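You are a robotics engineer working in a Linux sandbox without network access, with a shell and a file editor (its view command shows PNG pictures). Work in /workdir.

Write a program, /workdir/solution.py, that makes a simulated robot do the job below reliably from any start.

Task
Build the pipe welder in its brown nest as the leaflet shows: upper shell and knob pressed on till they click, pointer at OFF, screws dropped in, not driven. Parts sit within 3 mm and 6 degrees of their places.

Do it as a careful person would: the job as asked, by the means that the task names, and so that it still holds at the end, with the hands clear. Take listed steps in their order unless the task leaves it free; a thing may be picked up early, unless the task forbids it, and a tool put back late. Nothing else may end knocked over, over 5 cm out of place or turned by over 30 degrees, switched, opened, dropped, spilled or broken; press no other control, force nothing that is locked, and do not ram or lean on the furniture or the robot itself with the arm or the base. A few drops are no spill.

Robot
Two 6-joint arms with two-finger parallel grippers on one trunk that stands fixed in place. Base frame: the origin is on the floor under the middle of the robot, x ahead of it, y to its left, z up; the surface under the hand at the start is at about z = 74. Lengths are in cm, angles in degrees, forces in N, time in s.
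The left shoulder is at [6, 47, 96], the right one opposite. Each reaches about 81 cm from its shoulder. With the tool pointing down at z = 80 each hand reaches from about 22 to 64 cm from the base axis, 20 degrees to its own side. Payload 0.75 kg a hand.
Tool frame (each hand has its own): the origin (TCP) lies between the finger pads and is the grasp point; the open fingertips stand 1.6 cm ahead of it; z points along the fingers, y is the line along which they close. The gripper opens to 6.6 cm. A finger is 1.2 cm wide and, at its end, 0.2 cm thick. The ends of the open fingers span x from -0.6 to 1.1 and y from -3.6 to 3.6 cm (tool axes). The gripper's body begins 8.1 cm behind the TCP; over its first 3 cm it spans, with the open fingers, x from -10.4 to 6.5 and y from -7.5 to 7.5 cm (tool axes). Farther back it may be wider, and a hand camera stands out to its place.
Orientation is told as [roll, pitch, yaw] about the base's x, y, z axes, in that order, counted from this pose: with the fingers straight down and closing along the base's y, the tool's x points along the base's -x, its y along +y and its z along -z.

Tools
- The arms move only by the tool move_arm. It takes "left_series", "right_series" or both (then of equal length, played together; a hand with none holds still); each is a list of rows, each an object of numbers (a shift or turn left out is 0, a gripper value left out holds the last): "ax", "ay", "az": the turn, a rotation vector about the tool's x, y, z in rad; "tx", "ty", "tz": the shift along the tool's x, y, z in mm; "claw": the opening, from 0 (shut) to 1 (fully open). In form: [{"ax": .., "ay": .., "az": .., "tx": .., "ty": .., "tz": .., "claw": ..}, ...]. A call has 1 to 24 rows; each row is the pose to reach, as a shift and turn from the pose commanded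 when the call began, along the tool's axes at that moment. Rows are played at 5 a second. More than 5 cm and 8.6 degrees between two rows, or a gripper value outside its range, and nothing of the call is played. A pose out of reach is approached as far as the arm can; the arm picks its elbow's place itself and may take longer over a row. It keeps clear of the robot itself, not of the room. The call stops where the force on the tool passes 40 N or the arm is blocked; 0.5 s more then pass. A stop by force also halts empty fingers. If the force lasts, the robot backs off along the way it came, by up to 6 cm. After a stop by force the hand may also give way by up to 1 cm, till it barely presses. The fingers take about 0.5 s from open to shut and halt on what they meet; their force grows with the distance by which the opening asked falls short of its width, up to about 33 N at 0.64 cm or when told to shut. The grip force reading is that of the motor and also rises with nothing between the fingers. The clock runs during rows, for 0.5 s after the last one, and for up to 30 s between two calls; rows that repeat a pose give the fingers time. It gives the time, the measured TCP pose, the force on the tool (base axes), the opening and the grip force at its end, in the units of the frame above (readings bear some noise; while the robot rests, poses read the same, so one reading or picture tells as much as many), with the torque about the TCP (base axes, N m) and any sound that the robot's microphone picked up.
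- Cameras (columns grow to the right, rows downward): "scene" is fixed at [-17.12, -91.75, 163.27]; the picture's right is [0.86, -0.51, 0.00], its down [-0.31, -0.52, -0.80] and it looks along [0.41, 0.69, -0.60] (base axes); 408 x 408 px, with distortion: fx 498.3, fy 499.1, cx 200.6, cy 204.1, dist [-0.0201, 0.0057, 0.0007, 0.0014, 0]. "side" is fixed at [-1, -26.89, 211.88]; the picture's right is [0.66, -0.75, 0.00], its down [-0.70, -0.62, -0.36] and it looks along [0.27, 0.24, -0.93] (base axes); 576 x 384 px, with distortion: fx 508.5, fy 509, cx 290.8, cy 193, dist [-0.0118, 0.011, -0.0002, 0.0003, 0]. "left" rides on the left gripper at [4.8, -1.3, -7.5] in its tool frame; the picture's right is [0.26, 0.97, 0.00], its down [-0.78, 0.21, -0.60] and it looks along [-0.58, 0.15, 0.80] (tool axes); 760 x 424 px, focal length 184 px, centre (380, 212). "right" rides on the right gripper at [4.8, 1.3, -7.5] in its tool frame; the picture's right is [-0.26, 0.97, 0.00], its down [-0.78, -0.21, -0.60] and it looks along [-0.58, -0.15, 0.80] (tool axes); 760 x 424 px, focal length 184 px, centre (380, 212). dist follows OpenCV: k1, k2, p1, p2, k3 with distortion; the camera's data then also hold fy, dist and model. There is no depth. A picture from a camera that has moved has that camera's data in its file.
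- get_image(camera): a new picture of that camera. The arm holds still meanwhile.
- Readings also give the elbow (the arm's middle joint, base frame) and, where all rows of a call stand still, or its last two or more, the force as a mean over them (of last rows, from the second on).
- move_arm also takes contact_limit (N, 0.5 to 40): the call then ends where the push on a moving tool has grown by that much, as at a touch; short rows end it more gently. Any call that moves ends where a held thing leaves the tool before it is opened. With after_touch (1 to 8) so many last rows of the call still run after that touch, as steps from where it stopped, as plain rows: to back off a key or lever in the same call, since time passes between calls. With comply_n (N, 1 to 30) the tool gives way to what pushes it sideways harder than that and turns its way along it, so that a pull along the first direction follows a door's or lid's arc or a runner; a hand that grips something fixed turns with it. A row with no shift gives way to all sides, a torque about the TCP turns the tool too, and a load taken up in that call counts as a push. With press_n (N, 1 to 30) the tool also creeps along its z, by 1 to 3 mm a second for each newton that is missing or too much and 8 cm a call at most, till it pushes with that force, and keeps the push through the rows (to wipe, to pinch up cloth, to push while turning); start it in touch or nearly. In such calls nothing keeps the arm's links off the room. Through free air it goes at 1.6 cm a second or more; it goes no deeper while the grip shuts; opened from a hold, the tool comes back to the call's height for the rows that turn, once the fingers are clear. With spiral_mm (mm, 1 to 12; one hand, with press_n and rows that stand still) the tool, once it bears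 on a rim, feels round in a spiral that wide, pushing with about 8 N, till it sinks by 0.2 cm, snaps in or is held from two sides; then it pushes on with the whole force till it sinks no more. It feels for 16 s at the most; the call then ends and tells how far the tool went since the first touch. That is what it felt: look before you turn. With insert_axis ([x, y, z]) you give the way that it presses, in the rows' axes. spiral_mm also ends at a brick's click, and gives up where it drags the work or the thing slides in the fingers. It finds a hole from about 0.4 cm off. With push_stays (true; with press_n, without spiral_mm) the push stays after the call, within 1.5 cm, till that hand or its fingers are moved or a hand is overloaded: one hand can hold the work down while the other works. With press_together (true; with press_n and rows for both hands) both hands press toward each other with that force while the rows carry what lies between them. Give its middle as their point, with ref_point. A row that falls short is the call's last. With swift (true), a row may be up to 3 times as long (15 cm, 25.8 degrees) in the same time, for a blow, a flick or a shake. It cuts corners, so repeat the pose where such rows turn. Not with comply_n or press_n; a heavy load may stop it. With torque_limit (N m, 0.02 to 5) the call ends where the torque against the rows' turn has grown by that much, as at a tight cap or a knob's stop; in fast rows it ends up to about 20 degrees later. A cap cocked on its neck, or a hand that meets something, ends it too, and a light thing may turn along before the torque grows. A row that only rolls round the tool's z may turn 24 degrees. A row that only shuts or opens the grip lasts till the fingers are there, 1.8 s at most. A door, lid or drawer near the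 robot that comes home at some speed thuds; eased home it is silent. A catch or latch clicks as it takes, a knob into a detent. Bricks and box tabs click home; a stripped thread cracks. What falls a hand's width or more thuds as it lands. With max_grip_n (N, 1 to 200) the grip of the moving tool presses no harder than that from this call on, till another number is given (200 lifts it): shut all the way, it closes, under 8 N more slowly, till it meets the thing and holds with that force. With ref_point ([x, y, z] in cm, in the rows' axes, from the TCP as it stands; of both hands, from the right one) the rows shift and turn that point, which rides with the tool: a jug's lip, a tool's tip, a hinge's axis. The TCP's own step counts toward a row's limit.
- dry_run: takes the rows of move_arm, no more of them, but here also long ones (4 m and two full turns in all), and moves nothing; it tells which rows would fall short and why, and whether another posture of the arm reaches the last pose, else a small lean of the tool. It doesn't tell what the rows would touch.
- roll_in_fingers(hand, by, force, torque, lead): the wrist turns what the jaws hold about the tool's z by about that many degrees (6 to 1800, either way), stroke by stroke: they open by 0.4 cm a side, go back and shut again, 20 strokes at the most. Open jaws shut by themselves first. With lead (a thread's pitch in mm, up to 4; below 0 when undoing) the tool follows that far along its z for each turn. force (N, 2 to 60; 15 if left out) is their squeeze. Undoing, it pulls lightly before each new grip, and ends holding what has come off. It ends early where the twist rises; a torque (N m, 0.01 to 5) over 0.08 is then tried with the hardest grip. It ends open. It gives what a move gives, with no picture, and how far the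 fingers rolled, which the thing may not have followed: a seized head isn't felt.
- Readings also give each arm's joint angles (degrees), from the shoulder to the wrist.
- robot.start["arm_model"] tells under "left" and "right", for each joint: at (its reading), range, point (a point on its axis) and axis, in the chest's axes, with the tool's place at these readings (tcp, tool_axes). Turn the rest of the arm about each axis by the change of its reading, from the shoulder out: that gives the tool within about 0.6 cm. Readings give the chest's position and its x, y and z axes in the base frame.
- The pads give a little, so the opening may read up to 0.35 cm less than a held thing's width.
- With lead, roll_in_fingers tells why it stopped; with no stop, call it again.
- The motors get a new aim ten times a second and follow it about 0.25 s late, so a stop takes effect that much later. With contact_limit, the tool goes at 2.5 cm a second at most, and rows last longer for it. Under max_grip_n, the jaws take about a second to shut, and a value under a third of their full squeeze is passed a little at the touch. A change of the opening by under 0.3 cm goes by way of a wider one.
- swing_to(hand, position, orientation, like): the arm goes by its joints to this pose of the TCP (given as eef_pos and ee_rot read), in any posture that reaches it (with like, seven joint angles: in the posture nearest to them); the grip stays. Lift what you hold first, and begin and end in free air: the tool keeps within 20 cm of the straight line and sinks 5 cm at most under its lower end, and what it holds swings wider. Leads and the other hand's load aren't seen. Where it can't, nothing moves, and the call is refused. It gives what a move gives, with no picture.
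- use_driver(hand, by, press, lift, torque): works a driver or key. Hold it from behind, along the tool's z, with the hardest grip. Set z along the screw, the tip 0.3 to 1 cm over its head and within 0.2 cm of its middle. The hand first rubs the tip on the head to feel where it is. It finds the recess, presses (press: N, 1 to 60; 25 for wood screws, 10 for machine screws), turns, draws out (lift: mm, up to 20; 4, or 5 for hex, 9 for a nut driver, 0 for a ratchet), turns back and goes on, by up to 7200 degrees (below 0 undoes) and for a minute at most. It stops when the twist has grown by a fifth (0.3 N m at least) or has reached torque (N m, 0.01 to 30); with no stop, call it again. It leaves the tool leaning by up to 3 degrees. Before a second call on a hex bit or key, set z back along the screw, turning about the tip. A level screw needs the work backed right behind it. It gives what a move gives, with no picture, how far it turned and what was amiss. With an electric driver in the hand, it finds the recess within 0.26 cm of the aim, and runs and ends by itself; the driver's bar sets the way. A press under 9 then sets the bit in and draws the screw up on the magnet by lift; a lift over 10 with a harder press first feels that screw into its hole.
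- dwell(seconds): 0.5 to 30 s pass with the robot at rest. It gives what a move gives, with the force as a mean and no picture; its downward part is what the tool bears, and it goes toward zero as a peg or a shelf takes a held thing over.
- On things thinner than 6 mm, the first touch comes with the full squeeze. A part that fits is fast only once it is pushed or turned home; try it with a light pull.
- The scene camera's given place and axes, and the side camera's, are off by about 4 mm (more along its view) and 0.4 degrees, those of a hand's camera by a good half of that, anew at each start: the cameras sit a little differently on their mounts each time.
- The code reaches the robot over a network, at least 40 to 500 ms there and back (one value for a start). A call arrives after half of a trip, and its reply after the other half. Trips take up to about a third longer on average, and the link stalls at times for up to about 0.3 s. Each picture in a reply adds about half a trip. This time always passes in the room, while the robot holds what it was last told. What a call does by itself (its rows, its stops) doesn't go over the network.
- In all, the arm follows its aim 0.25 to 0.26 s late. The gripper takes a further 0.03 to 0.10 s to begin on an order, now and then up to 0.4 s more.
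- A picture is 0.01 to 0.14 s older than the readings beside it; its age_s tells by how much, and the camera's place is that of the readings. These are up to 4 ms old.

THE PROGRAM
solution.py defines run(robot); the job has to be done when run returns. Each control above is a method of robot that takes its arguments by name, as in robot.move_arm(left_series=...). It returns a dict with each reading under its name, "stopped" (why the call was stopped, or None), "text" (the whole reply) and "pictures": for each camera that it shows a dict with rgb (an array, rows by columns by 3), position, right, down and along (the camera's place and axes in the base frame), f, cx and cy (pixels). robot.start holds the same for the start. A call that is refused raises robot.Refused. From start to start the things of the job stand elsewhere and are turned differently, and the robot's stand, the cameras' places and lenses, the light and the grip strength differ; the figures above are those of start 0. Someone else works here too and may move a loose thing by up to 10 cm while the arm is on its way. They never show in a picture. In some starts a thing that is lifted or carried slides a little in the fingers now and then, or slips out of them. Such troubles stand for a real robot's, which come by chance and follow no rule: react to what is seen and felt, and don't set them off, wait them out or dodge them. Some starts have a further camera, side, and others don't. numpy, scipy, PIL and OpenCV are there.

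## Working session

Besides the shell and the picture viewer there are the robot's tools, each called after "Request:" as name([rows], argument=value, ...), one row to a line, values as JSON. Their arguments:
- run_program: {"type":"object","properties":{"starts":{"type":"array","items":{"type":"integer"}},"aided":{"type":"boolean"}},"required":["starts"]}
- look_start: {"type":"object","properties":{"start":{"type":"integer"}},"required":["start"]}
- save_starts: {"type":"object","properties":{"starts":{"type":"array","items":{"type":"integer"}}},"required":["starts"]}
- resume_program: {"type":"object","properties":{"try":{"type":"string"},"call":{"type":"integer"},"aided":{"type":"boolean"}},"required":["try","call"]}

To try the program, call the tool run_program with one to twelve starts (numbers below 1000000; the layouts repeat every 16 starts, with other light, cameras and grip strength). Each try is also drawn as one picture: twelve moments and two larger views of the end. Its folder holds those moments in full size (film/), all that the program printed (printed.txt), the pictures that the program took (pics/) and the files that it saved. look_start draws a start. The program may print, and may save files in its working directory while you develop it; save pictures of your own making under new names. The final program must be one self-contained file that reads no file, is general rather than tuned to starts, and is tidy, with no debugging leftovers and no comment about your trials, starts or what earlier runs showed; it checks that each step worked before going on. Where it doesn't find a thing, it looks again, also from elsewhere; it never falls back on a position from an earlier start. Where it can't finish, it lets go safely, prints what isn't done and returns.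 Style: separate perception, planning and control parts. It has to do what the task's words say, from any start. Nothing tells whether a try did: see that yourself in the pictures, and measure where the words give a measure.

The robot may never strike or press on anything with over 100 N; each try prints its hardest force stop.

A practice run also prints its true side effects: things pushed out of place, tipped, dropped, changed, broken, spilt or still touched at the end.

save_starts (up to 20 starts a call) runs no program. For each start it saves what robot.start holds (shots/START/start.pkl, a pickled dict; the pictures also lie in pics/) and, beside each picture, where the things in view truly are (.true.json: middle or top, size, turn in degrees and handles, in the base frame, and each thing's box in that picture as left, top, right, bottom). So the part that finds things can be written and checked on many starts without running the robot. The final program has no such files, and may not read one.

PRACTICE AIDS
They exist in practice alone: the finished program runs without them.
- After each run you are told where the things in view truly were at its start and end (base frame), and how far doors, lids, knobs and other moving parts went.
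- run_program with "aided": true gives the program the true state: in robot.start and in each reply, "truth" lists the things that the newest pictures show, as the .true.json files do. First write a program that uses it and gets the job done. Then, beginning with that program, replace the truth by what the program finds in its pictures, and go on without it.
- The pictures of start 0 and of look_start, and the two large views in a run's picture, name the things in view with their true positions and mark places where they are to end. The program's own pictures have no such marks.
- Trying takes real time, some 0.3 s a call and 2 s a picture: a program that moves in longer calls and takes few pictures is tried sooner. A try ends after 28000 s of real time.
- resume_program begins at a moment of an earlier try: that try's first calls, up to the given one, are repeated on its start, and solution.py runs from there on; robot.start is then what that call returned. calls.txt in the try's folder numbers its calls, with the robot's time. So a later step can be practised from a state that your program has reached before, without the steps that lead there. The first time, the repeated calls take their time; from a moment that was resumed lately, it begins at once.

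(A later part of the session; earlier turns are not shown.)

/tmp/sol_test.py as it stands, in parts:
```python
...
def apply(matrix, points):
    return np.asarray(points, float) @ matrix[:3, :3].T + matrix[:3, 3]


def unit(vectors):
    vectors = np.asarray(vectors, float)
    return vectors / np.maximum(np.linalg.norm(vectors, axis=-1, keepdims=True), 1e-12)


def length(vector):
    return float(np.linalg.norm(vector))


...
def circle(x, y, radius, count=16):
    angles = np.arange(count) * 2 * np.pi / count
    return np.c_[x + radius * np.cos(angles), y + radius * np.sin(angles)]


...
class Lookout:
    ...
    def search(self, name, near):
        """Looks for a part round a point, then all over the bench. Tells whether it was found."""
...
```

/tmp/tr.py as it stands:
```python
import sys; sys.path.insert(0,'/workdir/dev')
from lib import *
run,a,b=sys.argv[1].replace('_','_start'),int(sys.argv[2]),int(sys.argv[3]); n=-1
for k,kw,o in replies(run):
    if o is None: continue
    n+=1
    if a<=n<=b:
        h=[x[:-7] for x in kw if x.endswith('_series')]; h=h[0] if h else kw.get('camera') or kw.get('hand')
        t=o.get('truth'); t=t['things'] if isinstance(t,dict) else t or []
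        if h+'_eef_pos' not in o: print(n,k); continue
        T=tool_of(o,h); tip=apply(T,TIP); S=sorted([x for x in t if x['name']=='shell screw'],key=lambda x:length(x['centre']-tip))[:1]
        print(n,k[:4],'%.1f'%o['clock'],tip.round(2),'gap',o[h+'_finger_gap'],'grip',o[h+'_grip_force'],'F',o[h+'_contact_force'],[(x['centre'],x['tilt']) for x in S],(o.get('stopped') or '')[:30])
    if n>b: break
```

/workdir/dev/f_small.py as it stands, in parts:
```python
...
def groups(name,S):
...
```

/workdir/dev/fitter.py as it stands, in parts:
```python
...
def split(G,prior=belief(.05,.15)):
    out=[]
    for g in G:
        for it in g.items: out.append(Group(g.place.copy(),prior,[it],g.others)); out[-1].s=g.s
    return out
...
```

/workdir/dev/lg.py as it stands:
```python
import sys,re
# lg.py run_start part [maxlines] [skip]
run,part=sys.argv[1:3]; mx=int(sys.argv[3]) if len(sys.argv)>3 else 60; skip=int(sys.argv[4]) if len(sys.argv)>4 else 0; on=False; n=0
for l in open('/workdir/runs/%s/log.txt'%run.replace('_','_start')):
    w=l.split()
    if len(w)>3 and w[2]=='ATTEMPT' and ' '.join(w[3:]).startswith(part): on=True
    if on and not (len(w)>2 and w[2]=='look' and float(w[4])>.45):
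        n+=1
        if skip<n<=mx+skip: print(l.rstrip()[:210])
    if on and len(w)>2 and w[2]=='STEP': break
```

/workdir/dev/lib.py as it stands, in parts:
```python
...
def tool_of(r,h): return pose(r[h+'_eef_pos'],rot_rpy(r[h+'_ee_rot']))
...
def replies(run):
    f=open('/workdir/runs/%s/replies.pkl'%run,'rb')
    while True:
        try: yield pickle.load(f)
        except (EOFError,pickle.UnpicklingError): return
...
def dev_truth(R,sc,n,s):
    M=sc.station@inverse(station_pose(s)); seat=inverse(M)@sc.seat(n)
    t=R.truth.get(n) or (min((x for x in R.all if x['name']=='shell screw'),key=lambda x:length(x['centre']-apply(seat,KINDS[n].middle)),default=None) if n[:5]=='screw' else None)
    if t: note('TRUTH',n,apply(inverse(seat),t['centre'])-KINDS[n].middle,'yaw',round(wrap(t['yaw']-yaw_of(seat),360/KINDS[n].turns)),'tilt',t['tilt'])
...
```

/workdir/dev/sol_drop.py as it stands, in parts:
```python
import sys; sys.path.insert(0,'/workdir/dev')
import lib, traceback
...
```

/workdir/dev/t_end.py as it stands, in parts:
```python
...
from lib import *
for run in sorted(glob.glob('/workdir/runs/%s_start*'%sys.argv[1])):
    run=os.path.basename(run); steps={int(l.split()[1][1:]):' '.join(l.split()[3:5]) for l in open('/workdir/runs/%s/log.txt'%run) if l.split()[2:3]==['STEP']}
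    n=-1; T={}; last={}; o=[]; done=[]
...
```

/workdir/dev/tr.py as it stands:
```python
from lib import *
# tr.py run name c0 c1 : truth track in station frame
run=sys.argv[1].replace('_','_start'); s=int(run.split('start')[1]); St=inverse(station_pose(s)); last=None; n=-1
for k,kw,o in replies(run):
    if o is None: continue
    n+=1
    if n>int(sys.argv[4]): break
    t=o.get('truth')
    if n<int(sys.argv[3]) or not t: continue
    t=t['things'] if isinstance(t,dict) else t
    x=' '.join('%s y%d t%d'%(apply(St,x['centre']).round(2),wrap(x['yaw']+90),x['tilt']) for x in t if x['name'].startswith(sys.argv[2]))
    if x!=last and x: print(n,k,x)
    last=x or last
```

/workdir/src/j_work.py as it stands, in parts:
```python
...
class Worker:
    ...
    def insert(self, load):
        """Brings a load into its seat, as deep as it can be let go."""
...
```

```bash
cd /workdir; ls runs | sed 's/_start.*//' | sort | uniq -c | tail -12; cat > /tmp/pk.py <<'E'
import sys; sys.path.insert(0,'/workdir/dev')
from lib import *
for d in sorted(sum([glob.glob('/workdir/runs/%s_start*'%r) for r in sys.argv[1:]],[])):
    run=os.path.basename(d); L=open(d+'/log.txt',errors='ignore').read().split('\n')
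    ev={}; plan=None; near=None; cur=None
    for l in L:
        m=re.match(r'\d+ c(\d+) PLAN (screw \d) (\w+) (\S+) (\S+)',l)
        if m: plan=m.groups(); cur=None
        m=re.match(r'\d+ c(\d+) near (screw \d) \S+ \[(.*)\] (\S+)',l)
        if m: near=np.array(m[3].split(),float)
        m=re.match(r'\d+ c(\d+) grip (screw \d) (\S+) (\S+)',l)
        if m and plan and plan[3]=='0.55' and int(plan[4])<45: cur=ev[int(m[1])]={'plan':plan,'near':near,'gap':m[3],'grip':m[4],'J':0,'rod':None,'tries':''}
        if cur is not None:
            if ' jammed ' in l: cur['J']+=1
            m=re.match(r'\d+ c(\d+) rod (\S+) \[(.*)\] (\S+) (\S+)',l)
            if m and cur['rod'] is None: cur['rod']=m[3]+' cl '+m[4]+' lean '+m[5]
            m=re.match(r'\d+ c(\d+) TRY screw \d (\w+)',l)
            if m: cur['tries']+=m[2][0]
            if 'MISHAP' in l: cur['tries']+='!'
            if 'ATTEMPT' in l: cur=None
    n=-1; prev=None
    for k,kw,o in replies(run):
        if o is None: continue
        n+=1
        t=o.get('truth'); t=t['things'] if isinstance(t,dict) else t or []
        if n in ev:
            e=ev[n]; h=e['plan'][2]; T=tool_of(o,h); tip=apply(T,TIP)
            S=sorted([x for x in t if x['name']=='shell screw'],key=lambda x:length(x['centre']-tip))[:1]
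            P=sorted([x for x in prev if x['name']=='shell screw'],key=lambda x:length(x['centre']-tip))[:1]
            if S and P:
                y=unit(T[:3,1]*[1,1,0]); x=np.cross(y,UP); x=x*np.sign(x@T[:3,2]); B=np.array([x,y,UP])
                print(run[:3],run[9:],n,e['plan'][1][-1],h[0],e['plan'][4],'miss',(B@e['near']).round(2),'moved',(B@(np.array(S[0]['centre'])-P[0]['centre'])).round(2),'tilt',P[0]['tilt'],S[0]['tilt'],e['gap'],e['grip'],'J'*e['J'],e['rod'],e['tries'])
        if t: prev=t
E
python /tmp/pk.py 030 031 032 > /tmp/pk.txt; cat /tmp/pk.txt | cut -c1-150
```

```text
      8 021
      8 022
      6 023
      8 024
      8 025
     12 026
     12 027
      6 028
     12 029
      4 030
     12 031
     12 032
031 44 231 1 r 32 miss [0.01 0.04 0.18] moved [-0.28 -0.02  0.2 ] tilt 0 4 0.45 17.20  None !
031 44 250 1 r 32 miss [ 0.29 -0.1   0.74] moved [0.  0.  0.1] tilt 2 2 0.31 28.70  None !
031 44 263 1 r 16 miss [0.13 0.03 0.31] moved [0.07 0.07 0.1 ] tilt 4 4 0.38 12.00  0.10 -0.02 cl 1.06 lean 2.09 I
031 44 302 2 r 24 miss [ 0.09 -0.04  0.34] moved [0.  0.  0.1] tilt 0 5 0.43 15.70  0.16 -0.12 cl 1.37 lean 5.09 I
031 44 341 3 r 16 miss [0.21 0.03 0.39] moved [0.  0.  0.1] tilt 0 1 0.49 17.60  -0.05 -0.11 cl 1.33 lean 3.29 I
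031 44 378 4 r 16 miss [0.31 0.04 0.46] moved [0.  0.  0.1] tilt 0 5 0.40 12.40  0.20 0.12 cl 0.69 lean 5.33 n
031 44 416 5 r 16 miss [-0.03 -0.06  0.27] moved [0. 0. 0.] tilt 0 2 0.49 18.20  0.00 -0.03 cl 1.35 lean 0.71 I
031 45 200 1 l 16 miss [ 0.28 -0.    0.03] moved [0. 0. 0.] tilt 0 2 0.50 12.30  -0.05 -0.08 cl 1.40 lean 2.66 nI
031 45 249 2 l 16 miss [0.18 0.07 0.16] moved [0. 0. 0.] tilt 0 1 0.46 11.70  0.00 0.02 cl 1.35 lean 0.61 nnI
031 45 310 3 l 16 miss [0.32 0.05 0.54] moved [0.  0.  0.2] tilt 0 4 0.38 6.80  -0.23 0.09 cl 0.77 lean 5.63 I
031 45 351 4 l 16 miss [0.17 0.1  0.49] moved [0. 0. 0.] tilt 0 3 0.45 10.50  -0.05 0.03 cl 1.27 lean 1.30 nI
031 45 409 5 l 24 miss [0.21 0.01 0.43] moved [0. 0. 0.] tilt 0 0 0.43 28.50  0.05 -0.12 cl 1.45 lean 3.79 I
031 46 215 1 l 24 miss [0.06 0.01 0.36] moved [0.  0.  0.1] tilt 0 1 0.44 14.60  -0.07 -0.01 cl 1.46 lean 1.70 nnI
031 46 273 2 l 24 miss [-0.08  0.04  0.34] moved [0. 0. 0.] tilt 0 0 0.44 14.50  0.05 -0.08 cl 1.47 lean 2.69 nI
031 46 356 3 l 32 miss [0.19 0.06 0.31] moved [0.  0.  0.1] tilt 0 4 0.44 12.10  -0.13 -0.05 cl 1.41 lean 3.29 nnnn!
031 46 531 4 r 16 miss [ 0.02 -0.02  0.19] moved [0.  0.  0.1] tilt 0 3 0.44 32.80  -0.05 0.04 cl 1.43 lean 1.67 nI
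031 46 577 5 r 16 miss [-0.15  0.04 -0.01] moved [0.  0.  0.1] tilt 0 1 0.44 14.60  0.02 0.02 cl 1.46 lean 0.50 nI
031 47 364 1 l 24 miss [0.04 0.16 0.26] moved [0. 0. 0.] tilt 0 4 0.50 14.50  0.10 -0.04 cl 1.38 lean 2.63 I
031 47 404 2 l 24 miss [0.23 0.11 0.36] moved [0.  0.  0.1] tilt 0 2 0.47 15.20  0.05 0.01 cl 1.41 lean 1.19 !
031 47 520 3 l 32 miss [0.26 0.09 0.33] moved [0. 0. 0.] tilt 0 2 0.42 11.90  -0.05 0.01 cl 1.39 lean 1.37 n!
031 47 584 4 r 32 miss [ 0.14 -0.02  0.34] moved [0. 0. 0.] tilt 0 2 0.47 14.90  0.05 0.06 cl 1.43 lean 2.18 I
031 48 298 1 l 24 miss [ 0.   -0.04  0.05] moved [0.  0.  0.1] tilt 0 2 0.48 16.50  0.00 -0.03 cl 1.42 lean 1.08 I
031 48 347 2 l 24 miss [-0.09 -0.07  0.01] moved [0. 0. 0.] tilt 0 2 0.44 13.10  0.07 0.07 cl 1.36 lean 2.53 nnnn!
031 48 472 3 l 32 miss [0.12 0.09 0.29] moved [0.  0.  0.1] tilt 0 3 0.44 13.50  -0.02 0.02 cl 1.41 lean 0.62 nnnI
031 48 551 4 r 32 miss [0.18 0.13 0.31] moved [0. 0. 0.] tilt 0 2 0.42 13.70  0.05 0.16 cl 1.42 lean 5.66 I
031 49 245 1 l 24 miss [ 0.13  0.04 -0.06] moved [0.  0.  0.1] tilt 0 4 0.41 32.00  0.00 0.02 cl 1.47 lean 0.69 nI
031 49 303 2 l 24 miss [-0.    0.01  0.02] moved [0. 0. 0.] tilt 0 0 0.44 14.20  -0.05 0.07 cl 1.47 lean 2.15 I
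031 49 337 3 r 16 miss [ 0.28 -0.04  0.5 ] moved [-0.07 -0.07  0.3 ] tilt 0 3 0.37 10.80  0.21 0.11 cl 0.96 lean 5.33 nnInI
031 49 431 4 r 16 miss [-0.2  -0.03  0.07] moved [0. 0. 0.] tilt 0 1 0.44 14.20  -0.05 -0.14 cl 1.37 lean 3.87 nnI
031 49 498 5 r 16 miss [0.18 0.02 0.24] moved [0.  0.  0.1] tilt 0 2 0.48 17.60  -0.03 -0.07 cl 1.37 lean 2.07 nI
031 49 549 5 r 0 miss [ 0.01  0.11 -0.02] moved [0. 0. 0.] tilt 5 5 0.44 17.40  0.04 0.17 cl 0.62 lean 4.10 nnnI
031 50 235 1 l 24 miss [0.11 0.02 0.42] moved [0. 0. 0.] tilt 0 1 0.44 11.00  -0.02 -0.00 cl 1.48 lean 0.62 I
031 50 268 2 l 24 miss [0.12 0.   0.34] moved [0.  0.  0.1] tilt 0 5 0.44 11.70  -0.05 -0.04 cl 1.45 lean 1.72 I
031 50 307 3 r 16 miss [0.26 0.02 0.28] moved [0.  0.  0.1] tilt 0 5 0.34 32.70  None !
031 50 324 3 l 40 miss [ 0.16 -0.04  0.27] moved [0. 0. 0.] tilt 5 5 0.48 11.90  -0.07 0.17 cl 1.49 lean 7.04 nnnnnI
031 50 434 4 r 16 miss [ 0.28 -0.01  0.35] moved [0.  0.  0.1] tilt 0 4 0.44 10.20  0.02 0.03 cl 1.30 lean 1.09 nnI
031 50 504 4 r 16 miss [-0.03 -0.03  0.  ] moved [0. 0. 0.] tilt 3 4 0.48 14.40  0.04 0.19 cl 1.57 lean 5.20 I
031 50 568 5 r 16 miss [ 0.17 -0.01  0.26] moved [0. 0. 0.] tilt 0 1 0.44 33.10  -0.02 0.05 cl 1.12 lean 1.44 I
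031 52 229 1 l 32 miss [-0.04 -0.05 -0.01] moved [0. 0. 0.] tilt 3 2 0.45 14.60  None !
031 52 299 2 l 40 miss [ 0.08 -0.1   0.1 ] moved [0. 0. 0.] tilt 0 3 0.48 16.70  -0.18 -0.09 cl 1.45 lean 5.23 I
031 52 343 3 r 32 miss [-0.22 -0.03 -0.02] moved [0. 0. 0.] tilt 0 0 0.42 14.40  -0.05 -0.07 cl 1.44 lean 2.91 nI
031 52 399 4 r 24 miss [-0.01 -0.02  0.04] moved [0. 0. 0.] tilt 0 3 0.38 33.00  -0.03 -0.06 cl 1.39 lean 1.75 nnI
031 52 458 5 r 16 miss [ 0.29 -0.03  0.48] moved [0.  0.  0.1] tilt 0 5 0.45 13.80  0.18 0.28 cl 0.80 lean 8.47 nnnI
031 53 252 1 l 32 miss [0.3  0.08 0.3 ] moved [0. 0. 0.] tilt 0 3 0.43 11.00  0.02 -0.01 cl 1.43 lean 0.80 I
031 53 299 1 r 0 miss [-0.08  0.19 -0.08] moved [0.  0.  0.1] tilt 0 4 0.47 11.50  0.19 0.01 cl 0.69 lean 4.06 nnI
031 53 358 2 l 32 miss [0.13 0.02 0.33] moved [ 0.28 -0.01  0.1 ] tilt 0 1 0.29 4.20  None !
031 53 524 3 r 24 miss [0.25 0.02 0.6 ] moved [0.  0.  0.1] tilt 0 1 0.50 12.50  0.03 -0.11 cl 1.35 lean 3.85 I
031 53 561 4 r 24 miss [0.02 0.02 0.03] moved [0. 0. 0.] tilt 0 0 0.40 33.30  0.00 -0.03 cl 1.45 lean 1.17 I
031 53 598 5 r 16 miss [ 0.06 -0.02  0.31] moved [0. 0. 0.] tilt 0 2 0.50 12.80  -0.05 0.04 cl 1.45 lean 1.52 n
031 54 190 1 l 24 miss [ 0.1  -0.07  0.07] moved [0.  0.  0.1] tilt 0 2 0.43 14.10  -0.07 0.05 cl 1.47 lean 2.11 I
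031 54 236 2 l 24 miss [ 0.17 -0.1   0.37] moved [0.  0.  0.1] tilt 0 2 0.43 10.80  -0.07 0.15 cl 1.44 lean 5.42 nI
031 54 290 3 r 16 miss [ 0.25 -0.06  0.51] moved [0.  0.  0.1] tilt 0 1 0.43 13.70  -0.02 0.05 cl 0.94 lean 1.40 nnnnnI
031 54 405 4 r 16 miss [ 0.27 -0.02  0.32] moved [0.06 0.08 0.2 ] tilt 0 6 0.35 7.30  0.07 0.14 cl 1.22 lean 4.24 I
031 54 450 5 r 16 miss [0.21 0.1  0.28] moved [ 0.08 -0.06  0.1 ] tilt 0 5 0.38 8.50  0.12 0.09 cl 1.18 lean 3.62 I
031 55 190 1 l 24 miss [-0.05 -0.05  0.22] moved [0. 0. 0.] tilt 0 2 0.45 25.20  0.07 0.09 cl 1.45 lean 3.06 I
031 55 237 2 l 24 miss [0.16 0.05 0.33] moved [0.  0.  0.1] tilt 0 4 0.42 8.60  -0.05 0.14 cl 1.48 lean 4.66 I
031 55 281 3 l 32 miss [-0.01  0.05 -0.05] moved [-0.21  0.07  0.1 ] tilt 0 4 0.50 11.40  None !
031 55 307 3 l 32 miss [ 0.16 -0.05  0.14] moved [0. 0. 0.] tilt 2 2 0.50 10.40  None !
032 56 650 1 r 16 miss [-0.16  0.09 -0.26] moved [0.  0.  0.1] tilt 0 3 0.45 10.60  0.02 0.02 cl 1.48 lean 1.14 I
032 56 686 2 r 16 miss [-0.2  -0.02 -0.16] moved [0.  0.  0.1] tilt 0 3 0.45 11.10  0.02 0.06 cl 1.49 lean 1.62 nI
032 56 749 3 r 16 miss [-0.3   0.01 -0.32] moved [0.  0.  0.1] tilt 0 1 0.49 14.10  -0.03 -0.05 cl 1.44 lean 1.46 nnnnnnnnnnnnInI!
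032 56 1037 4 r 16 miss [ 0.03 -0.01 -0.03] moved [0.  0.  0.1] tilt 0 2 0.49 14.80  0.00 -0.03 cl 1.50 lean 0.66 nnI
032 56 1097 5 r 16 miss [ 0.14  0.01 -0.06] moved [0.  0.  0.1] tilt 0 1 0.49 14.20  None !
032 57 591 1 r 16 miss [0.13 0.06 0.02] moved [0.  0.  0.2] tilt 0 2 0.43 11.30  0.02 0.08 cl 1.42 lean 2.50 nnnnnI
032 57 690 2 r 16 miss [ 0.19  0.01 -0.03] moved [0.  0.  0.1] tilt 0 4 0.43 11.20  0.02 -0.01 cl 1.42 lean 0.68 I
032 57 726 3 r 16 miss [ 0.12  0.07 -0.03] moved [0.  0.  0.1] tilt 0 3 0.43 11.50  0.05 -0.06 cl 1.35 lean 2.07 nnI
032 57 787 4 r 16 miss [ 0.13 -0.01  0.12] moved [0.  0.  0.1] tilt 0 2 0.43 11.20  0.00 -0.02 cl 1.42 lean 0.41 I
032 57 820 5 r 16 miss [ 0.11 -0.11  0.02] moved [0.  0.  0.1] tilt 0 1 0.43 11.80  None !
032 58 572 1 l 24 miss [ 0.16 -0.    0.28] moved [0. 0. 0.] tilt 0 1 0.49 13.50  0.05 -0.09 cl 1.20 lean 3.27 I
032 58 606 2 l 24 miss [0.08 0.04 0.04] moved [0.  0.  0.1] tilt 0 1 0.43 10.50  0.00 0.08 cl 1.44 lean 2.39 nnI
032 58 663 3 l 32 miss [-0.01  0.05  0.12] moved [-0.21 -0.08  0.1 ] tilt 0 0 0.49 15.10 JJ None !
032 58 691 3 l 32 miss [-0.11  0.04 -0.14] moved [0.  0.  0.1] tilt 4 5 0.46 14.70  None !
032 58 709 3 l 32 miss [0.11 0.06 0.06] moved [0. 0. 0.] tilt 7 5 0.53 14.20  None !
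032 58 729 3 l 32 miss [ 0.13  0.04 -0.03] moved [0.35 0.09 0.  ] tilt 3 8 0.40 26.00  -0.05 0.04 cl 1.17 lean 1.65 nI!
032 58 784 4 r 32 miss [0.07 0.07 0.05] moved [0. 0. 0.] tilt 0 1 0.46 11.70  0.02 -0.03 cl 1.47 lean 1.23 I
032 58 822 5 r 24 miss [0.13 0.02 0.2 ] moved [0. 0. 0.] tilt 0 0 0.43 11.70  -0.05 -0.05 cl 1.08 lean 1.59 !
032 59 703 1 r 24 miss [ 0.05  0.02 -0.22] moved [0.  0.  0.1] tilt 0 3 0.43 10.60  0.02 0.04 cl 1.47 lean 1.49 nI
032 59 752 2 r 16 miss [ 0.02 -0.11  0.12] moved [0.  0.  0.1] tilt 0 0 0.40 25.20  0.00 0.11 cl 1.44 lean 3.34 I
032 59 790 3 r 16 miss [-0.04 -0.03  0.07] moved [0. 0. 0.] tilt 0 1 0.43 10.70  -0.02 0.03 cl 1.46 lean 0.89 I
032 59 825 4 r 16 miss [-0.07  0.    0.05] moved [0.  0.  0.1] tilt 0 4 0.40 24.90  0.05 -0.01 cl 1.46 lean 1.01 I
032 59 866 5 r 16 miss [0.11 0.   0.15] moved [0.  0.  0.1] tilt 0 3 0.50 13.50  None !
032 60 694 1 r 32 miss [-0.02 -0.08  0.03] moved [0.  0.  0.1] tilt 4 3 0.43 13.60  -0.05 0.05 cl 1.42 lean 1.90 nI
032 60 740 2 r 24 miss [ 0.01 -0.01  0.17] moved [0. 0. 0.] tilt 0 0 0.47 14.40  -0.02 -0.01 cl 1.37 lean 0.70 I
032 60 777 3 r 16 miss [0.12 0.01 0.33] moved [0.  0.  0.1] tilt 0 1 0.47 16.60  -0.02 0.05 cl 1.29 lean 1.40 nnI
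032 60 835 4 r 16 miss [ 0.05 -0.07 -0.07] moved [0.  0.  0.1] tilt 0 3 0.43 30.80  0.04 0.16 cl 1.41 lean 4.55 I
032 60 873 5 r 16 miss [-0.02 -0.13 -0.01] moved [0.  0.  0.1] tilt 0 5 0.50 15.90  None !
032 60 902 5 r 16 miss [ 0.19 -0.03  0.03] moved [0.  0.  0.1] tilt 5 5 0.43 12.80  0.00 0.04 cl 1.40 lean 1.27 nI
032 61 798 1 l 16 miss [0.19 0.03 0.19] moved [0.  0.  0.1] tilt 0 2 0.50 14.10  -0.09 0.06 cl 1.38 lean 2.73 I
032 61 839 2 l 16 miss [ 0.05 -0.07 -0.08] moved [-0.28 -0.02  0.1 ] tilt 0 2 0.50 16.00 JJ None !
032 61 912 3 l 16 miss [-0.22  0.01 -0.03] moved [0. 0. 0.] tilt 0 0 0.43 32.90  0.02 -0.02 cl 1.41 lean 0.80 I
032 61 950 4 l 16 miss [0.05 0.02 0.09] moved [0.  0.  0.1] tilt 0 2 0.43 13.80  0.02 0.05 cl 1.35 lean 1.55 I
032 61 985 5 l 24 miss [0.08 0.01 0.17] moved [0.  0.  0.1] tilt 0 2 0.47 14.90  0.00 0.07 cl 1.37 lean 2.51 !
032 62 554 1 l 24 miss [ 0.    0.08 -0.04] moved [0.  0.  0.1] tilt 0 3 0.44 17.50  0.00 0.16 cl 1.50 lean 4.82 nI
032 62 604 2 l 24 miss [0.04 0.03 0.04] moved [0.  0.  0.1] tilt 0 0 0.43 16.30  -0.05 0.06 cl 1.44 lean 2.13 nI
032 62 665 3 r 16 miss [ 0.16 -0.03 -0.1 ] moved [0.  0.  0.2] tilt 0 1 0.43 16.40  0.02 0.08 cl 1.40 lean 1.97 I
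032 62 701 4 r 16 miss [ 0.2  -0.02  0.25] moved [0.  0.  0.1] tilt 0 1 0.42 16.80  0.05 0.03 cl 1.30 lean 1.15 I
032 62 736 5 r 16 miss [-0.02 -0.02 -0.06] moved [0.  0.  0.1] tilt 0 1 0.42 16.60  None !
032 63 549 1 l 24 miss [ 0.14  0.04 -0.07] moved [ 0.06 -0.08  0.  ] tilt 0 1 0.48 14.10  -0.16 0.07 cl 1.45 lean 4.15 n!
032 63 646 2 l 24 miss [ 0.04 -0.09  0.16] moved [0. 0. 0.] tilt 0 3 0.44 14.00  -0.03 -0.06 cl 1.42 lean 1.92 I
032 63 683 3 l 32 miss [-0.01  0.01  0.06] moved [0.  0.  0.1] tilt 0 0 0.44 13.80  0.00 0.05 cl 1.43 lean 1.56 I
032 63 724 4 r 32 miss [0.15 0.12 0.08] moved [ 0.07 -0.07  0.3 ] tilt 0 3 0.44 14.10  0.11 0.20 cl 1.37 lean 7.35 nI
032 63 777 5 r 24 miss [-0.21  0.2  -0.36] moved [0.  0.  0.1] tilt 0 4 0.44 13.80  None !
032 64 570 1 l 24 miss [ 0.04 -0.01 -0.12] moved [0.  0.  0.1] tilt 0 0 0.48 13.60  0.02 -0.00 cl 1.41 lean 0.74 I
032 64 608 2 l 24 miss [0.21 0.15 0.04] moved [0.  0.  0.1] tilt 0 1 0.39 31.20  -0.05 0.12 cl 1.41 lean 3.66 I
032 64 645 3 l 32 miss [ 0.14 -0.03  0.11] moved [0.  0.  0.1] tilt 0 2 0.39 30.90  0.00 0.05 cl 1.43 lean 1.60 I
032 64 684 4 r 32 miss [ 0.06 -0.   -0.04] moved [0. 0. 0.] tilt 0 3 0.39 16.50  -0.07 -0.03 cl 1.51 lean 2.06 I
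032 64 720 5 r 24 miss [ 0.16 -0.09  0.25] moved [0. 0. 0.] tilt 0 4 0.45 13.80  -0.05 0.02 cl 1.48 lean 1.33 !
032 65 605 1 l 24 miss [-0.    0.07 -0.06] moved [0.  0.  0.1] tilt 0 3 0.43 13.10  -0.02 0.14 cl 1.52 lean 4.40 nI
032 65 654 2 l 24 miss [ 0.12 -0.05 -0.02] moved [0.  0.  0.1] tilt 0 3 0.43 13.40  0.02 -0.01 cl 1.53 lean 0.78 I
032 65 688 3 r 16 miss [ 0.01  0.03 -0.06] moved [0. 0. 0.] tilt 0 1 0.43 13.70  0.05 0.08 cl 1.47 lean 2.41 I
032 65 725 4 r 16 miss [ 0.01 -0.02  0.16] moved [0.  0.  0.1] tilt 0 1 0.43 13.20  0.00 -0.05 cl 1.48 lean 1.44 I
032 65 763 5 r 16 miss [ 0.04 -0.04 -0.03] moved [0.  0.  0.1] tilt 0 1 0.43 13.80  None !
032 66 688 1 l 24 miss [0.13 0.02 0.01] moved [0.  0.  0.1] tilt 0 0 0.44 17.20  -0.05 0.09 cl 1.47 lean 2.94 nnI
032 66 748 2 l 24 miss [ 0.07 -0.   -0.01] moved [ 0.07 -0.07  0.3 ] tilt 0 5 0.44 18.20  0.00 0.20 cl 1.52 lean 5.72 nI
032 66 796 3 r 16 miss [-0.11 -0.01 -0.04] moved [-0.07  0.07  0.2 ] tilt 0 4 0.44 17.50  -0.02 0.00 cl 1.39 lean 0.43 nnI
032 66 862 4 r 16 miss [-0.01 -0.02 -0.16] moved [0.  0.  0.1] tilt 0 1 0.41 17.70  0.00 -0.14 cl 1.49 lean 3.73 I
032 66 898 5 r 16 miss [ 0.09 -0.03 -0.01] moved [0.  0.  0.1] tilt 0 1 0.44 17.30  None !
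032 67 558 1 l 16 miss [-0.07 -0.04 -0.07] moved [0.  0.  0.1] tilt 0 2 0.50 14.30  -0.03 -0.04 cl 1.37 lean 1.14 I
032 67 591 2 l 16 miss [ 0.15  0.05 -0.03] moved [0.  0.  0.1] tilt 0 3 0.45 12.10  0.03 -0.04 cl 1.42 lean 1.31 I
032 67 625 3 l 16 miss [0.07 0.02 0.2 ] moved [0.  0.  0.1] tilt 0 1 0.39 33.00  0.02 0.02 cl 1.43 lean 0.85 I
032 67 660 4 l 16 miss [-0.06  0.   -0.12] moved [0.  0.  0.2] tilt 0 3 0.45 11.00  -0.02 0.08 cl 1.39 lean 2.30 nnI
032 67 726 5 l 24 miss [ 0.2   0.05 -0.21] moved [0.  0.  0.1] tilt 0 0 0.45 14.40  0.00 0.03 cl 1.39 lean 0.84 !
```

```bash
cd /workdir; python dev/lg.py 032_63 "screw 1" 14 | cut -c1-200; python /tmp/tr.py 032_63 549 572 | cut -c1-170; python /tmp/tr.py 032_58 756 767 | cut -c1-170
```

```text
933 c539 ATTEMPT screw 1 0
933 c539 PLAN screw 1 left 0.55 24 0 True 13.37
943 c542 measure screw 1 0.36 37 [-0.0 0.0 -0.0|-0.0 -0.0 -0.0] #112
951 c548 near screw 1 1.60 [0.14 -0.04 -0.07] 0.40
953 c549 grip screw 1 0.48 14.10 0.50
956 c552 out [-0.00 -0.07 1.37] [10.60 -7.20 -4.30] 0.48 13.90
960 c555 rod 0.44 [-0.16 0.07] 1.45 4.15 #113
963 c557 measure upper shell 0.55 228 [0.5 0.8 -0.1|0.0 -0.0 0.2] #114
968 c561 TRY screw 1 no [0.93 -0.26] (0.2 0.7 0.3 F5)
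973 c566 stood (2.5 3.0 -2.1 F6) 5.91
975 c567 STOPPED stopped in row 4 (left hand): the held thing left the tool; the commanded pose is now the measured one
975 c567 MISHAP stopped in row 4 (left hand): the held thing left the tool; the commanded pose is now the measured one
975 c567 ATTEMPT screw 1 1
984 c573 share [0.18 0.00] 0.19 0.11 0.01 76.88
549 move 953.0 [57.71  9.37 76.32] gap 0.48 grip 14.1 F [4.8, -4.1, 0.5] [([57.7, 8.9, 75.7], 1)] 
550 move 954.3 [57.75  9.38 76.83] gap 0.48 grip 13.9 F [8.2, -5.8, -3.3] [([57.7, 9.0, 76.2], 0)] 
551 move 955.1 [57.79  9.3  77.15] gap 0.48 grip 14.0 F [7.1, -4.8, -4.6] [([57.7, 8.9, 76.6], 2)] 
552 move 956.0 [57.82  9.3  77.62] gap 0.48 grip 13.9 F [10.6, -7.2, -4.3] [([57.8, 8.9, 77.0], 2)] 
553 move 957.9 [57.95  9.12 79.91] gap 0.48 grip 13.1 F [5.0, -4.7, -3.8] [([57.9, 8.7, 79.3], 0)] 
554 move 960.5 [44.38 -0.44 83.79] gap 0.44 grip 12.2 F [7.0, -9.8, -2.2] [([44.4, -1.0, 83.2], 3)] 
555 get_image
556 move 963.0 [49.27 -0.85 81.97] gap 0.44 grip 12.8 F [1.3, -0.6, 1.8] [([49.2, -1.4, 81.3], 3)] 
557 get_image
558 move 965.3 [49.11 -0.93 81.25] gap 0.44 grip 12.6 F [-0.2, 0.8, 2.2] [([49.1, -1.5, 80.6], 3)] 
559 move 966.3 [49.1  -0.85 80.98] gap 0.44 grip 13.0 F [-2.2, 2.2, 1.2] [([49.1, -1.4, 80.3], 3)] 
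560 move 967.2 [49.26 -0.86 80.88] gap 0.44 grip 12.6 F [1.7, -1.1, 0.7] [([49.3, -1.4, 80.3], 2)] 
561 move 968.2 [49.24 -0.85 80.75] gap 0.44 grip 12.8 F [-1.3, 1.1, 5.0] [([49.2, -1.4, 80.1], 1)] 
562 move 969.5 [49.15 -0.91 80.74] gap 0.48 grip 13.6 F [-2.4, 1.3, 0.2] [([49.2, -1.5, 80.3], 1)] 
563 move 970.6 [49.2  -0.96 80.72] gap 0.48 grip 13.2 F [-1.2, 1.2, 2.1] [([49.2, -1.5, 80.3], 1)] 
564 move 971.7 [49.22 -1.02 80.57] gap 0.48 grip 13.5 F [-1.4, 1.0, 3.1] [([49.3, -1.6, 80.1], 1)] 
565 move 972.8 [49.26 -1.06 80.57] gap 0.48 grip 13.7 F [-2.7, 1.5, 2.9] [([49.3, -1.6, 80.1], 0)] 
566 move 973.9 [49.3  -1.08 80.57] gap 0.48 grip 13.5 F [-3.8, 5.5, 5.7] [([49.3, -1.6, 80.1], 1)] 
567 move 975.6 [49.23 -1.17 81.5 ] gap 0.08 grip 0.1 F [3.9, -3.5, 0.5] [([54.0, -5.7, 74.2], 86)] stopped in row 4 (left hand): 
568 move 977.2 [49.59 -1.57 84.01] gap 0.08 grip 0.1 F [1.6, -1.7, -2.9] [([54.0, -5.7, 74.2], 86)] 
569 swin 978.1 [49.63 -1.6  84.09] gap 0.08 grip 0.0 F [3.7, -3.5, -0.1] [([54.0, -5.7, 74.2], 86)] 
570 move 980.9 [48.61  1.93 85.17] gap 6.6 grip 0.2 F [2.3, -3.3, -2.4] [([57.7, 2.0, 75.7], 0)] 
571 get_image
572 move 984.9 [45.82 -0.16 84.92] gap 6.6 grip 0.1 F [4.0, -4.5, -2.0] [([54.0, -5.7, 74.2], 86)] 
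756 move 1260.4 [39.57  0.32 81.11] gap 0.43 grip 12.7 F [-0.2, 0.5, 1.8] [([39.5, -0.1, 80.4], 5)] 
757 move 1261.2 [39.57  0.32 81.1 ] gap 0.43 grip 12.7 F [0.6, -1.2, 2.1] [([39.5, -0.1, 80.4], 5)] 
758 move 1262.2 [39.37  0.59 80.95] gap 0.43 grip 13.1 F [-2.0, 3.0, 1.4] [([39.3, 0.2, 80.2], 6)] 
759 move 1263.0 [39.41  0.4  80.98] gap 0.43 grip 13.0 F [-0.6, 1.7, 2.3] [([39.3, 0.0, 80.2], 5)] 
760 move 1263.9 [39.49  0.27 80.86] gap 0.43 grip 13.0 F [0.1, 1.2, 2.2] [([39.4, -0.1, 80.1], 7)] 
761 move 1264.8 [39.53  0.23 80.85] gap 0.43 grip 12.9 F [0.0, -1.1, 2.7] [([39.4, -0.1, 80.1], 8)] 
762 move 1265.7 [39.59  0.19 80.83] gap 0.43 grip 12.5 F [-0.1, 0.0, 4.2] [([39.4, -0.2, 80.1], 10)] 
763 move 1266.6 [39.54  0.26 80.48] gap 0.43 grip 13.1 F [-0.9, 1.4, 2.4] [([39.4, -0.1, 79.7], 8)] 
764 move 1267.5 [39.52  0.28 80.28] gap 0.43 grip 13.1 F [0.1, -0.3, 1.6] [([39.4, -0.1, 79.5], 7)] 
765 get_image
766 move 1269.2 [39.45  0.41 79.71] gap 0.2 grip 0.1 F [-1.1, 0.0, -0.2] [([39.3, -0.1, 78.2], 0)] stopped in row 3 (left hand): 
767 move 1270.9 [39.9  -0.27 82.46] gap 0.2 grip 0.0 F [1.6, -4.4, -2.4] [([39.3, -0.1, 78.2], 0)] 
```

```bash
cd /workdir; grep -a "TRY screw 3\| rod \|stood\| hole \| down " runs/032_start56/log.txt | awk '{c=substr($2,2)+0; if (c>745 && c<1030) print}' | cut -c1-120
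```

```text
1201 c757 rod 0.49 [-0.03 -0.05] 1.44 1.46 #140
1214 c770 TRY screw 3 no [-0.33 1.69] (-2.3 0.3 -1.2 F6) 
1214 c770 stood (-1.7 -0.5 -0.9 F6) 3.07 
1217 c773 rod 0.49 [0.00 -0.00] 1.47 3.55 #142
1229 c784 TRY screw 3 no [-0.70 -0.47] (-0.1 -0.0 -1.7 F5) 
1231 c785 stood (0.4 -0.9 -1.6 F7) 4.21 
1234 c788 rod 0.49 [0.02 0.05] 1.45 2.64 #144
1243 c796 TRY screw 3 no [-0.06 1.26] (-1.0 -0.3 -1.6 F5) 
1243 c796 stood (-1.3 -0.2 -1.3 F5) 2.62 
1246 c799 rod 0.49 [-0.02 -0.02] 1.48 2.91 #146
1257 c808 TRY screw 3 no [-0.17 -0.14] (-0.1 -0.2 -1.2 F5) 
1257 c808 stood (0.1 -0.2 -1.1 F5) 3.07 
1260 c811 rod 0.49 [0.02 -0.00] 1.49 2.99 #148
1275 c825 TRY screw 3 no [0.89 1.22] (-2.1 1.9 -1.2 F7) 
1276 c826 stood (-1.2 0.8 -1.5 F8) 3.53 
1280 c829 rod 0.49 [0.02 0.04] 1.45 2.46 #150
1291 c839 TRY screw 3 no [2.33 0.46] (-0.7 2.8 -1.7 F6) 
1291 c839 stood (-0.5 2.2 -1.5 F6) 3.49 
1294 c842 rod 0.49 [-0.02 -0.03] 1.45 4.76 #152
1305 c852 TRY screw 3 no [2.12 1.08] (-1.3 2.6 -1.0 F5) 
1306 c853 stood (-1.1 2.1 -1.2 F8) 6.41 
1309 c856 rod 0.49 [0.05 0.04] 1.49 5.38 #154
1319 c865 TRY screw 3 no [2.05 0.63] (-0.9 2.6 -2.1 F6) 
1320 c866 stood (-0.6 1.9 -2.0 F8) 5.84 
1324 c869 rod 0.49 [0.12 0.04] 1.47 4.11 #156
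1334 c878 TRY screw 3 no [-0.59 0.65] (-0.9 -0.4 -1.7 F5) 
1335 c879 stood (-0.7 -0.7 -2.1 F7) 5.39 
1338 c882 rod 0.49 [0.02 0.05] 1.48 3.94 #158
1349 c892 TRY screw 3 no [0.36 0.42] (-0.8 2.0 -2.5 F6) 
1350 c893 stood (-0.4 0.2 -2.6 F7) 5.80 
1353 c896 rod 0.49 [0.02 0.04] 1.46 4.48 #160
1365 c907 TRY screw 3 no [0.29 -1.53] (1.2 0.9 -2.5 F5) 
1366 c908 stood (1.5 0.2 -2.7 F8) 6.02 
1369 c911 rod 0.49 [-0.02 0.02] 1.40 5.41 #162
1381 c922 TRY screw 3 no [2.79 -2.44] (2.0 3.8 -3.0 F6) 
1382 c923 stood (2.4 2.7 -3.1 F7) 7.17 
1386 c926 rod 0.49 [0.02 -0.03] 1.40 8.00 #164
1397 c937 TRY screw 3 IN [-3.93 0.47] (-0.6 -3.7 -6.9 F4) 
1397 c938 hole [0.04 -0.61] 1.21 0.49 (-0.6 -3.7 -6.9 F4) #166
1401 c941 rod 0.49 [0.00 -0.00] 1.43 8.26 #167
1412 c951 TRY screw 3 no [1.98 -3.22] (2.9 2.5 -3.3 F5) 
1414 c952 stood (3.3 1.7 -5.9 F4) 3.73 
1414 c953 hole [-0.20 -0.02] 1.43 0.49 (3.3 1.7 -5.9 F4) #169
1416 c955 down (-1.3 0.8 -7.0 F9) 
1420 c958 rod 0.32 [0.07 0.14] 1.50 5.04 #170
1431 c969 TRY screw 3 IN [2.31 -0.55] (0.4 2.5 -6.3 F2) 
1431 c970 hole [-0.08 -0.08] 1.30 0.32 (0.4 2.5 -6.3 F2) #172
1438 c976 rod 0.24 [0.29 0.22] 0.37 5.34 #173
1450 c987 TRY screw 3 IN [3.74 0.46] (-0.6 4.0 -6.1 F2) 
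1450 c988 hole [-0.13 0.33] 1.10 0.24 (-0.6 4.0 -6.1 F2) #175
1453 c991 rod 0.24 [0.13 0.19] 0.24 7.10 #176
1467 c1003 TRY screw 3 IN [0.06 -0.69] (0.9 0.0 -5.1 F2) 
1467 c1004 hole [-0.31 0.17] 1.27 0.24 (0.9 0.0 -5.1 F2) #178
1470 c1007 rod 0.24 [0.13 0.17] 0.23 8.37 #179
1480 c1017 TRY screw 3 IN [-2.87 -2.10] (1.8 -2.6 -6.3 F3) 
1480 c1018 hole [0.00 0.09] 0.36 0.24 (1.8 -2.5 -6.3 F3) #181
1484 c1021 down (-1.4 1.1 -12.2 F3) 
```

```bash
cd /workdir; cat > /tmp/pl.py <<'E'
import re,numpy as np,cv2
im=np.full((700,1400,3),255,np.uint8)
def P(x,z,o): return (int(o+350+(x-0.2)*350),int(350+(z-0.9)*350))
for o in (0,700):
    cv2.polylines(im,[np.array([P(-0.13-0.365*1.6,0,o),P(-0.13,1.6,o),P(0.84,1.6,o),P(1.16,0,o)])],False,(0,0,0),1)
    for x,z in ((-0.116,1.52),(0.804,1.52),(0.404,1.05)): cv2.circle(im,P(x,z,o),21,(0,0,0),1)
for l in open('/tmp/pk.txt'):
    m=re.search(r' [lr] (\d+) miss \[(.*?)\] moved \[(.*?)\] tilt (\d+) \d+ (\S+) (\S+) J* ?(.*)',l)
    a=np.radians(int(m[1])); ms=np.array(m[2].split(),float); mv=np.array(m[3].split(),float); gap=float(m[5])
    if int(m[4])>0: continue
    x=0.1-ms[0]*np.cos(a)-ms[2]*np.sin(a); z=1.05+ms[0]*np.sin(a)-ms[2]*np.cos(a)
    col=(0,0,255) if gap>=0.47 else (0,160,0) if gap>0.405 else (255,0,0)
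    cv2.circle(im,P(x,z,0),5,col,-1)
    if abs(mv[0])>.2: cv2.circle(im,P(x,z,0),11,(0,0,0),2)
    r=re.match(r'(\S+) (\S+) cl',m[7])
    if r:
        e=float(r[2]); cv2.circle(im,P(x-e*0.9,z-e*0.44,700),5,col,-1)
cv2.imwrite('/workdir/v/a.png',im)
E
python /tmp/pl.py
```

```text
(no output)
```

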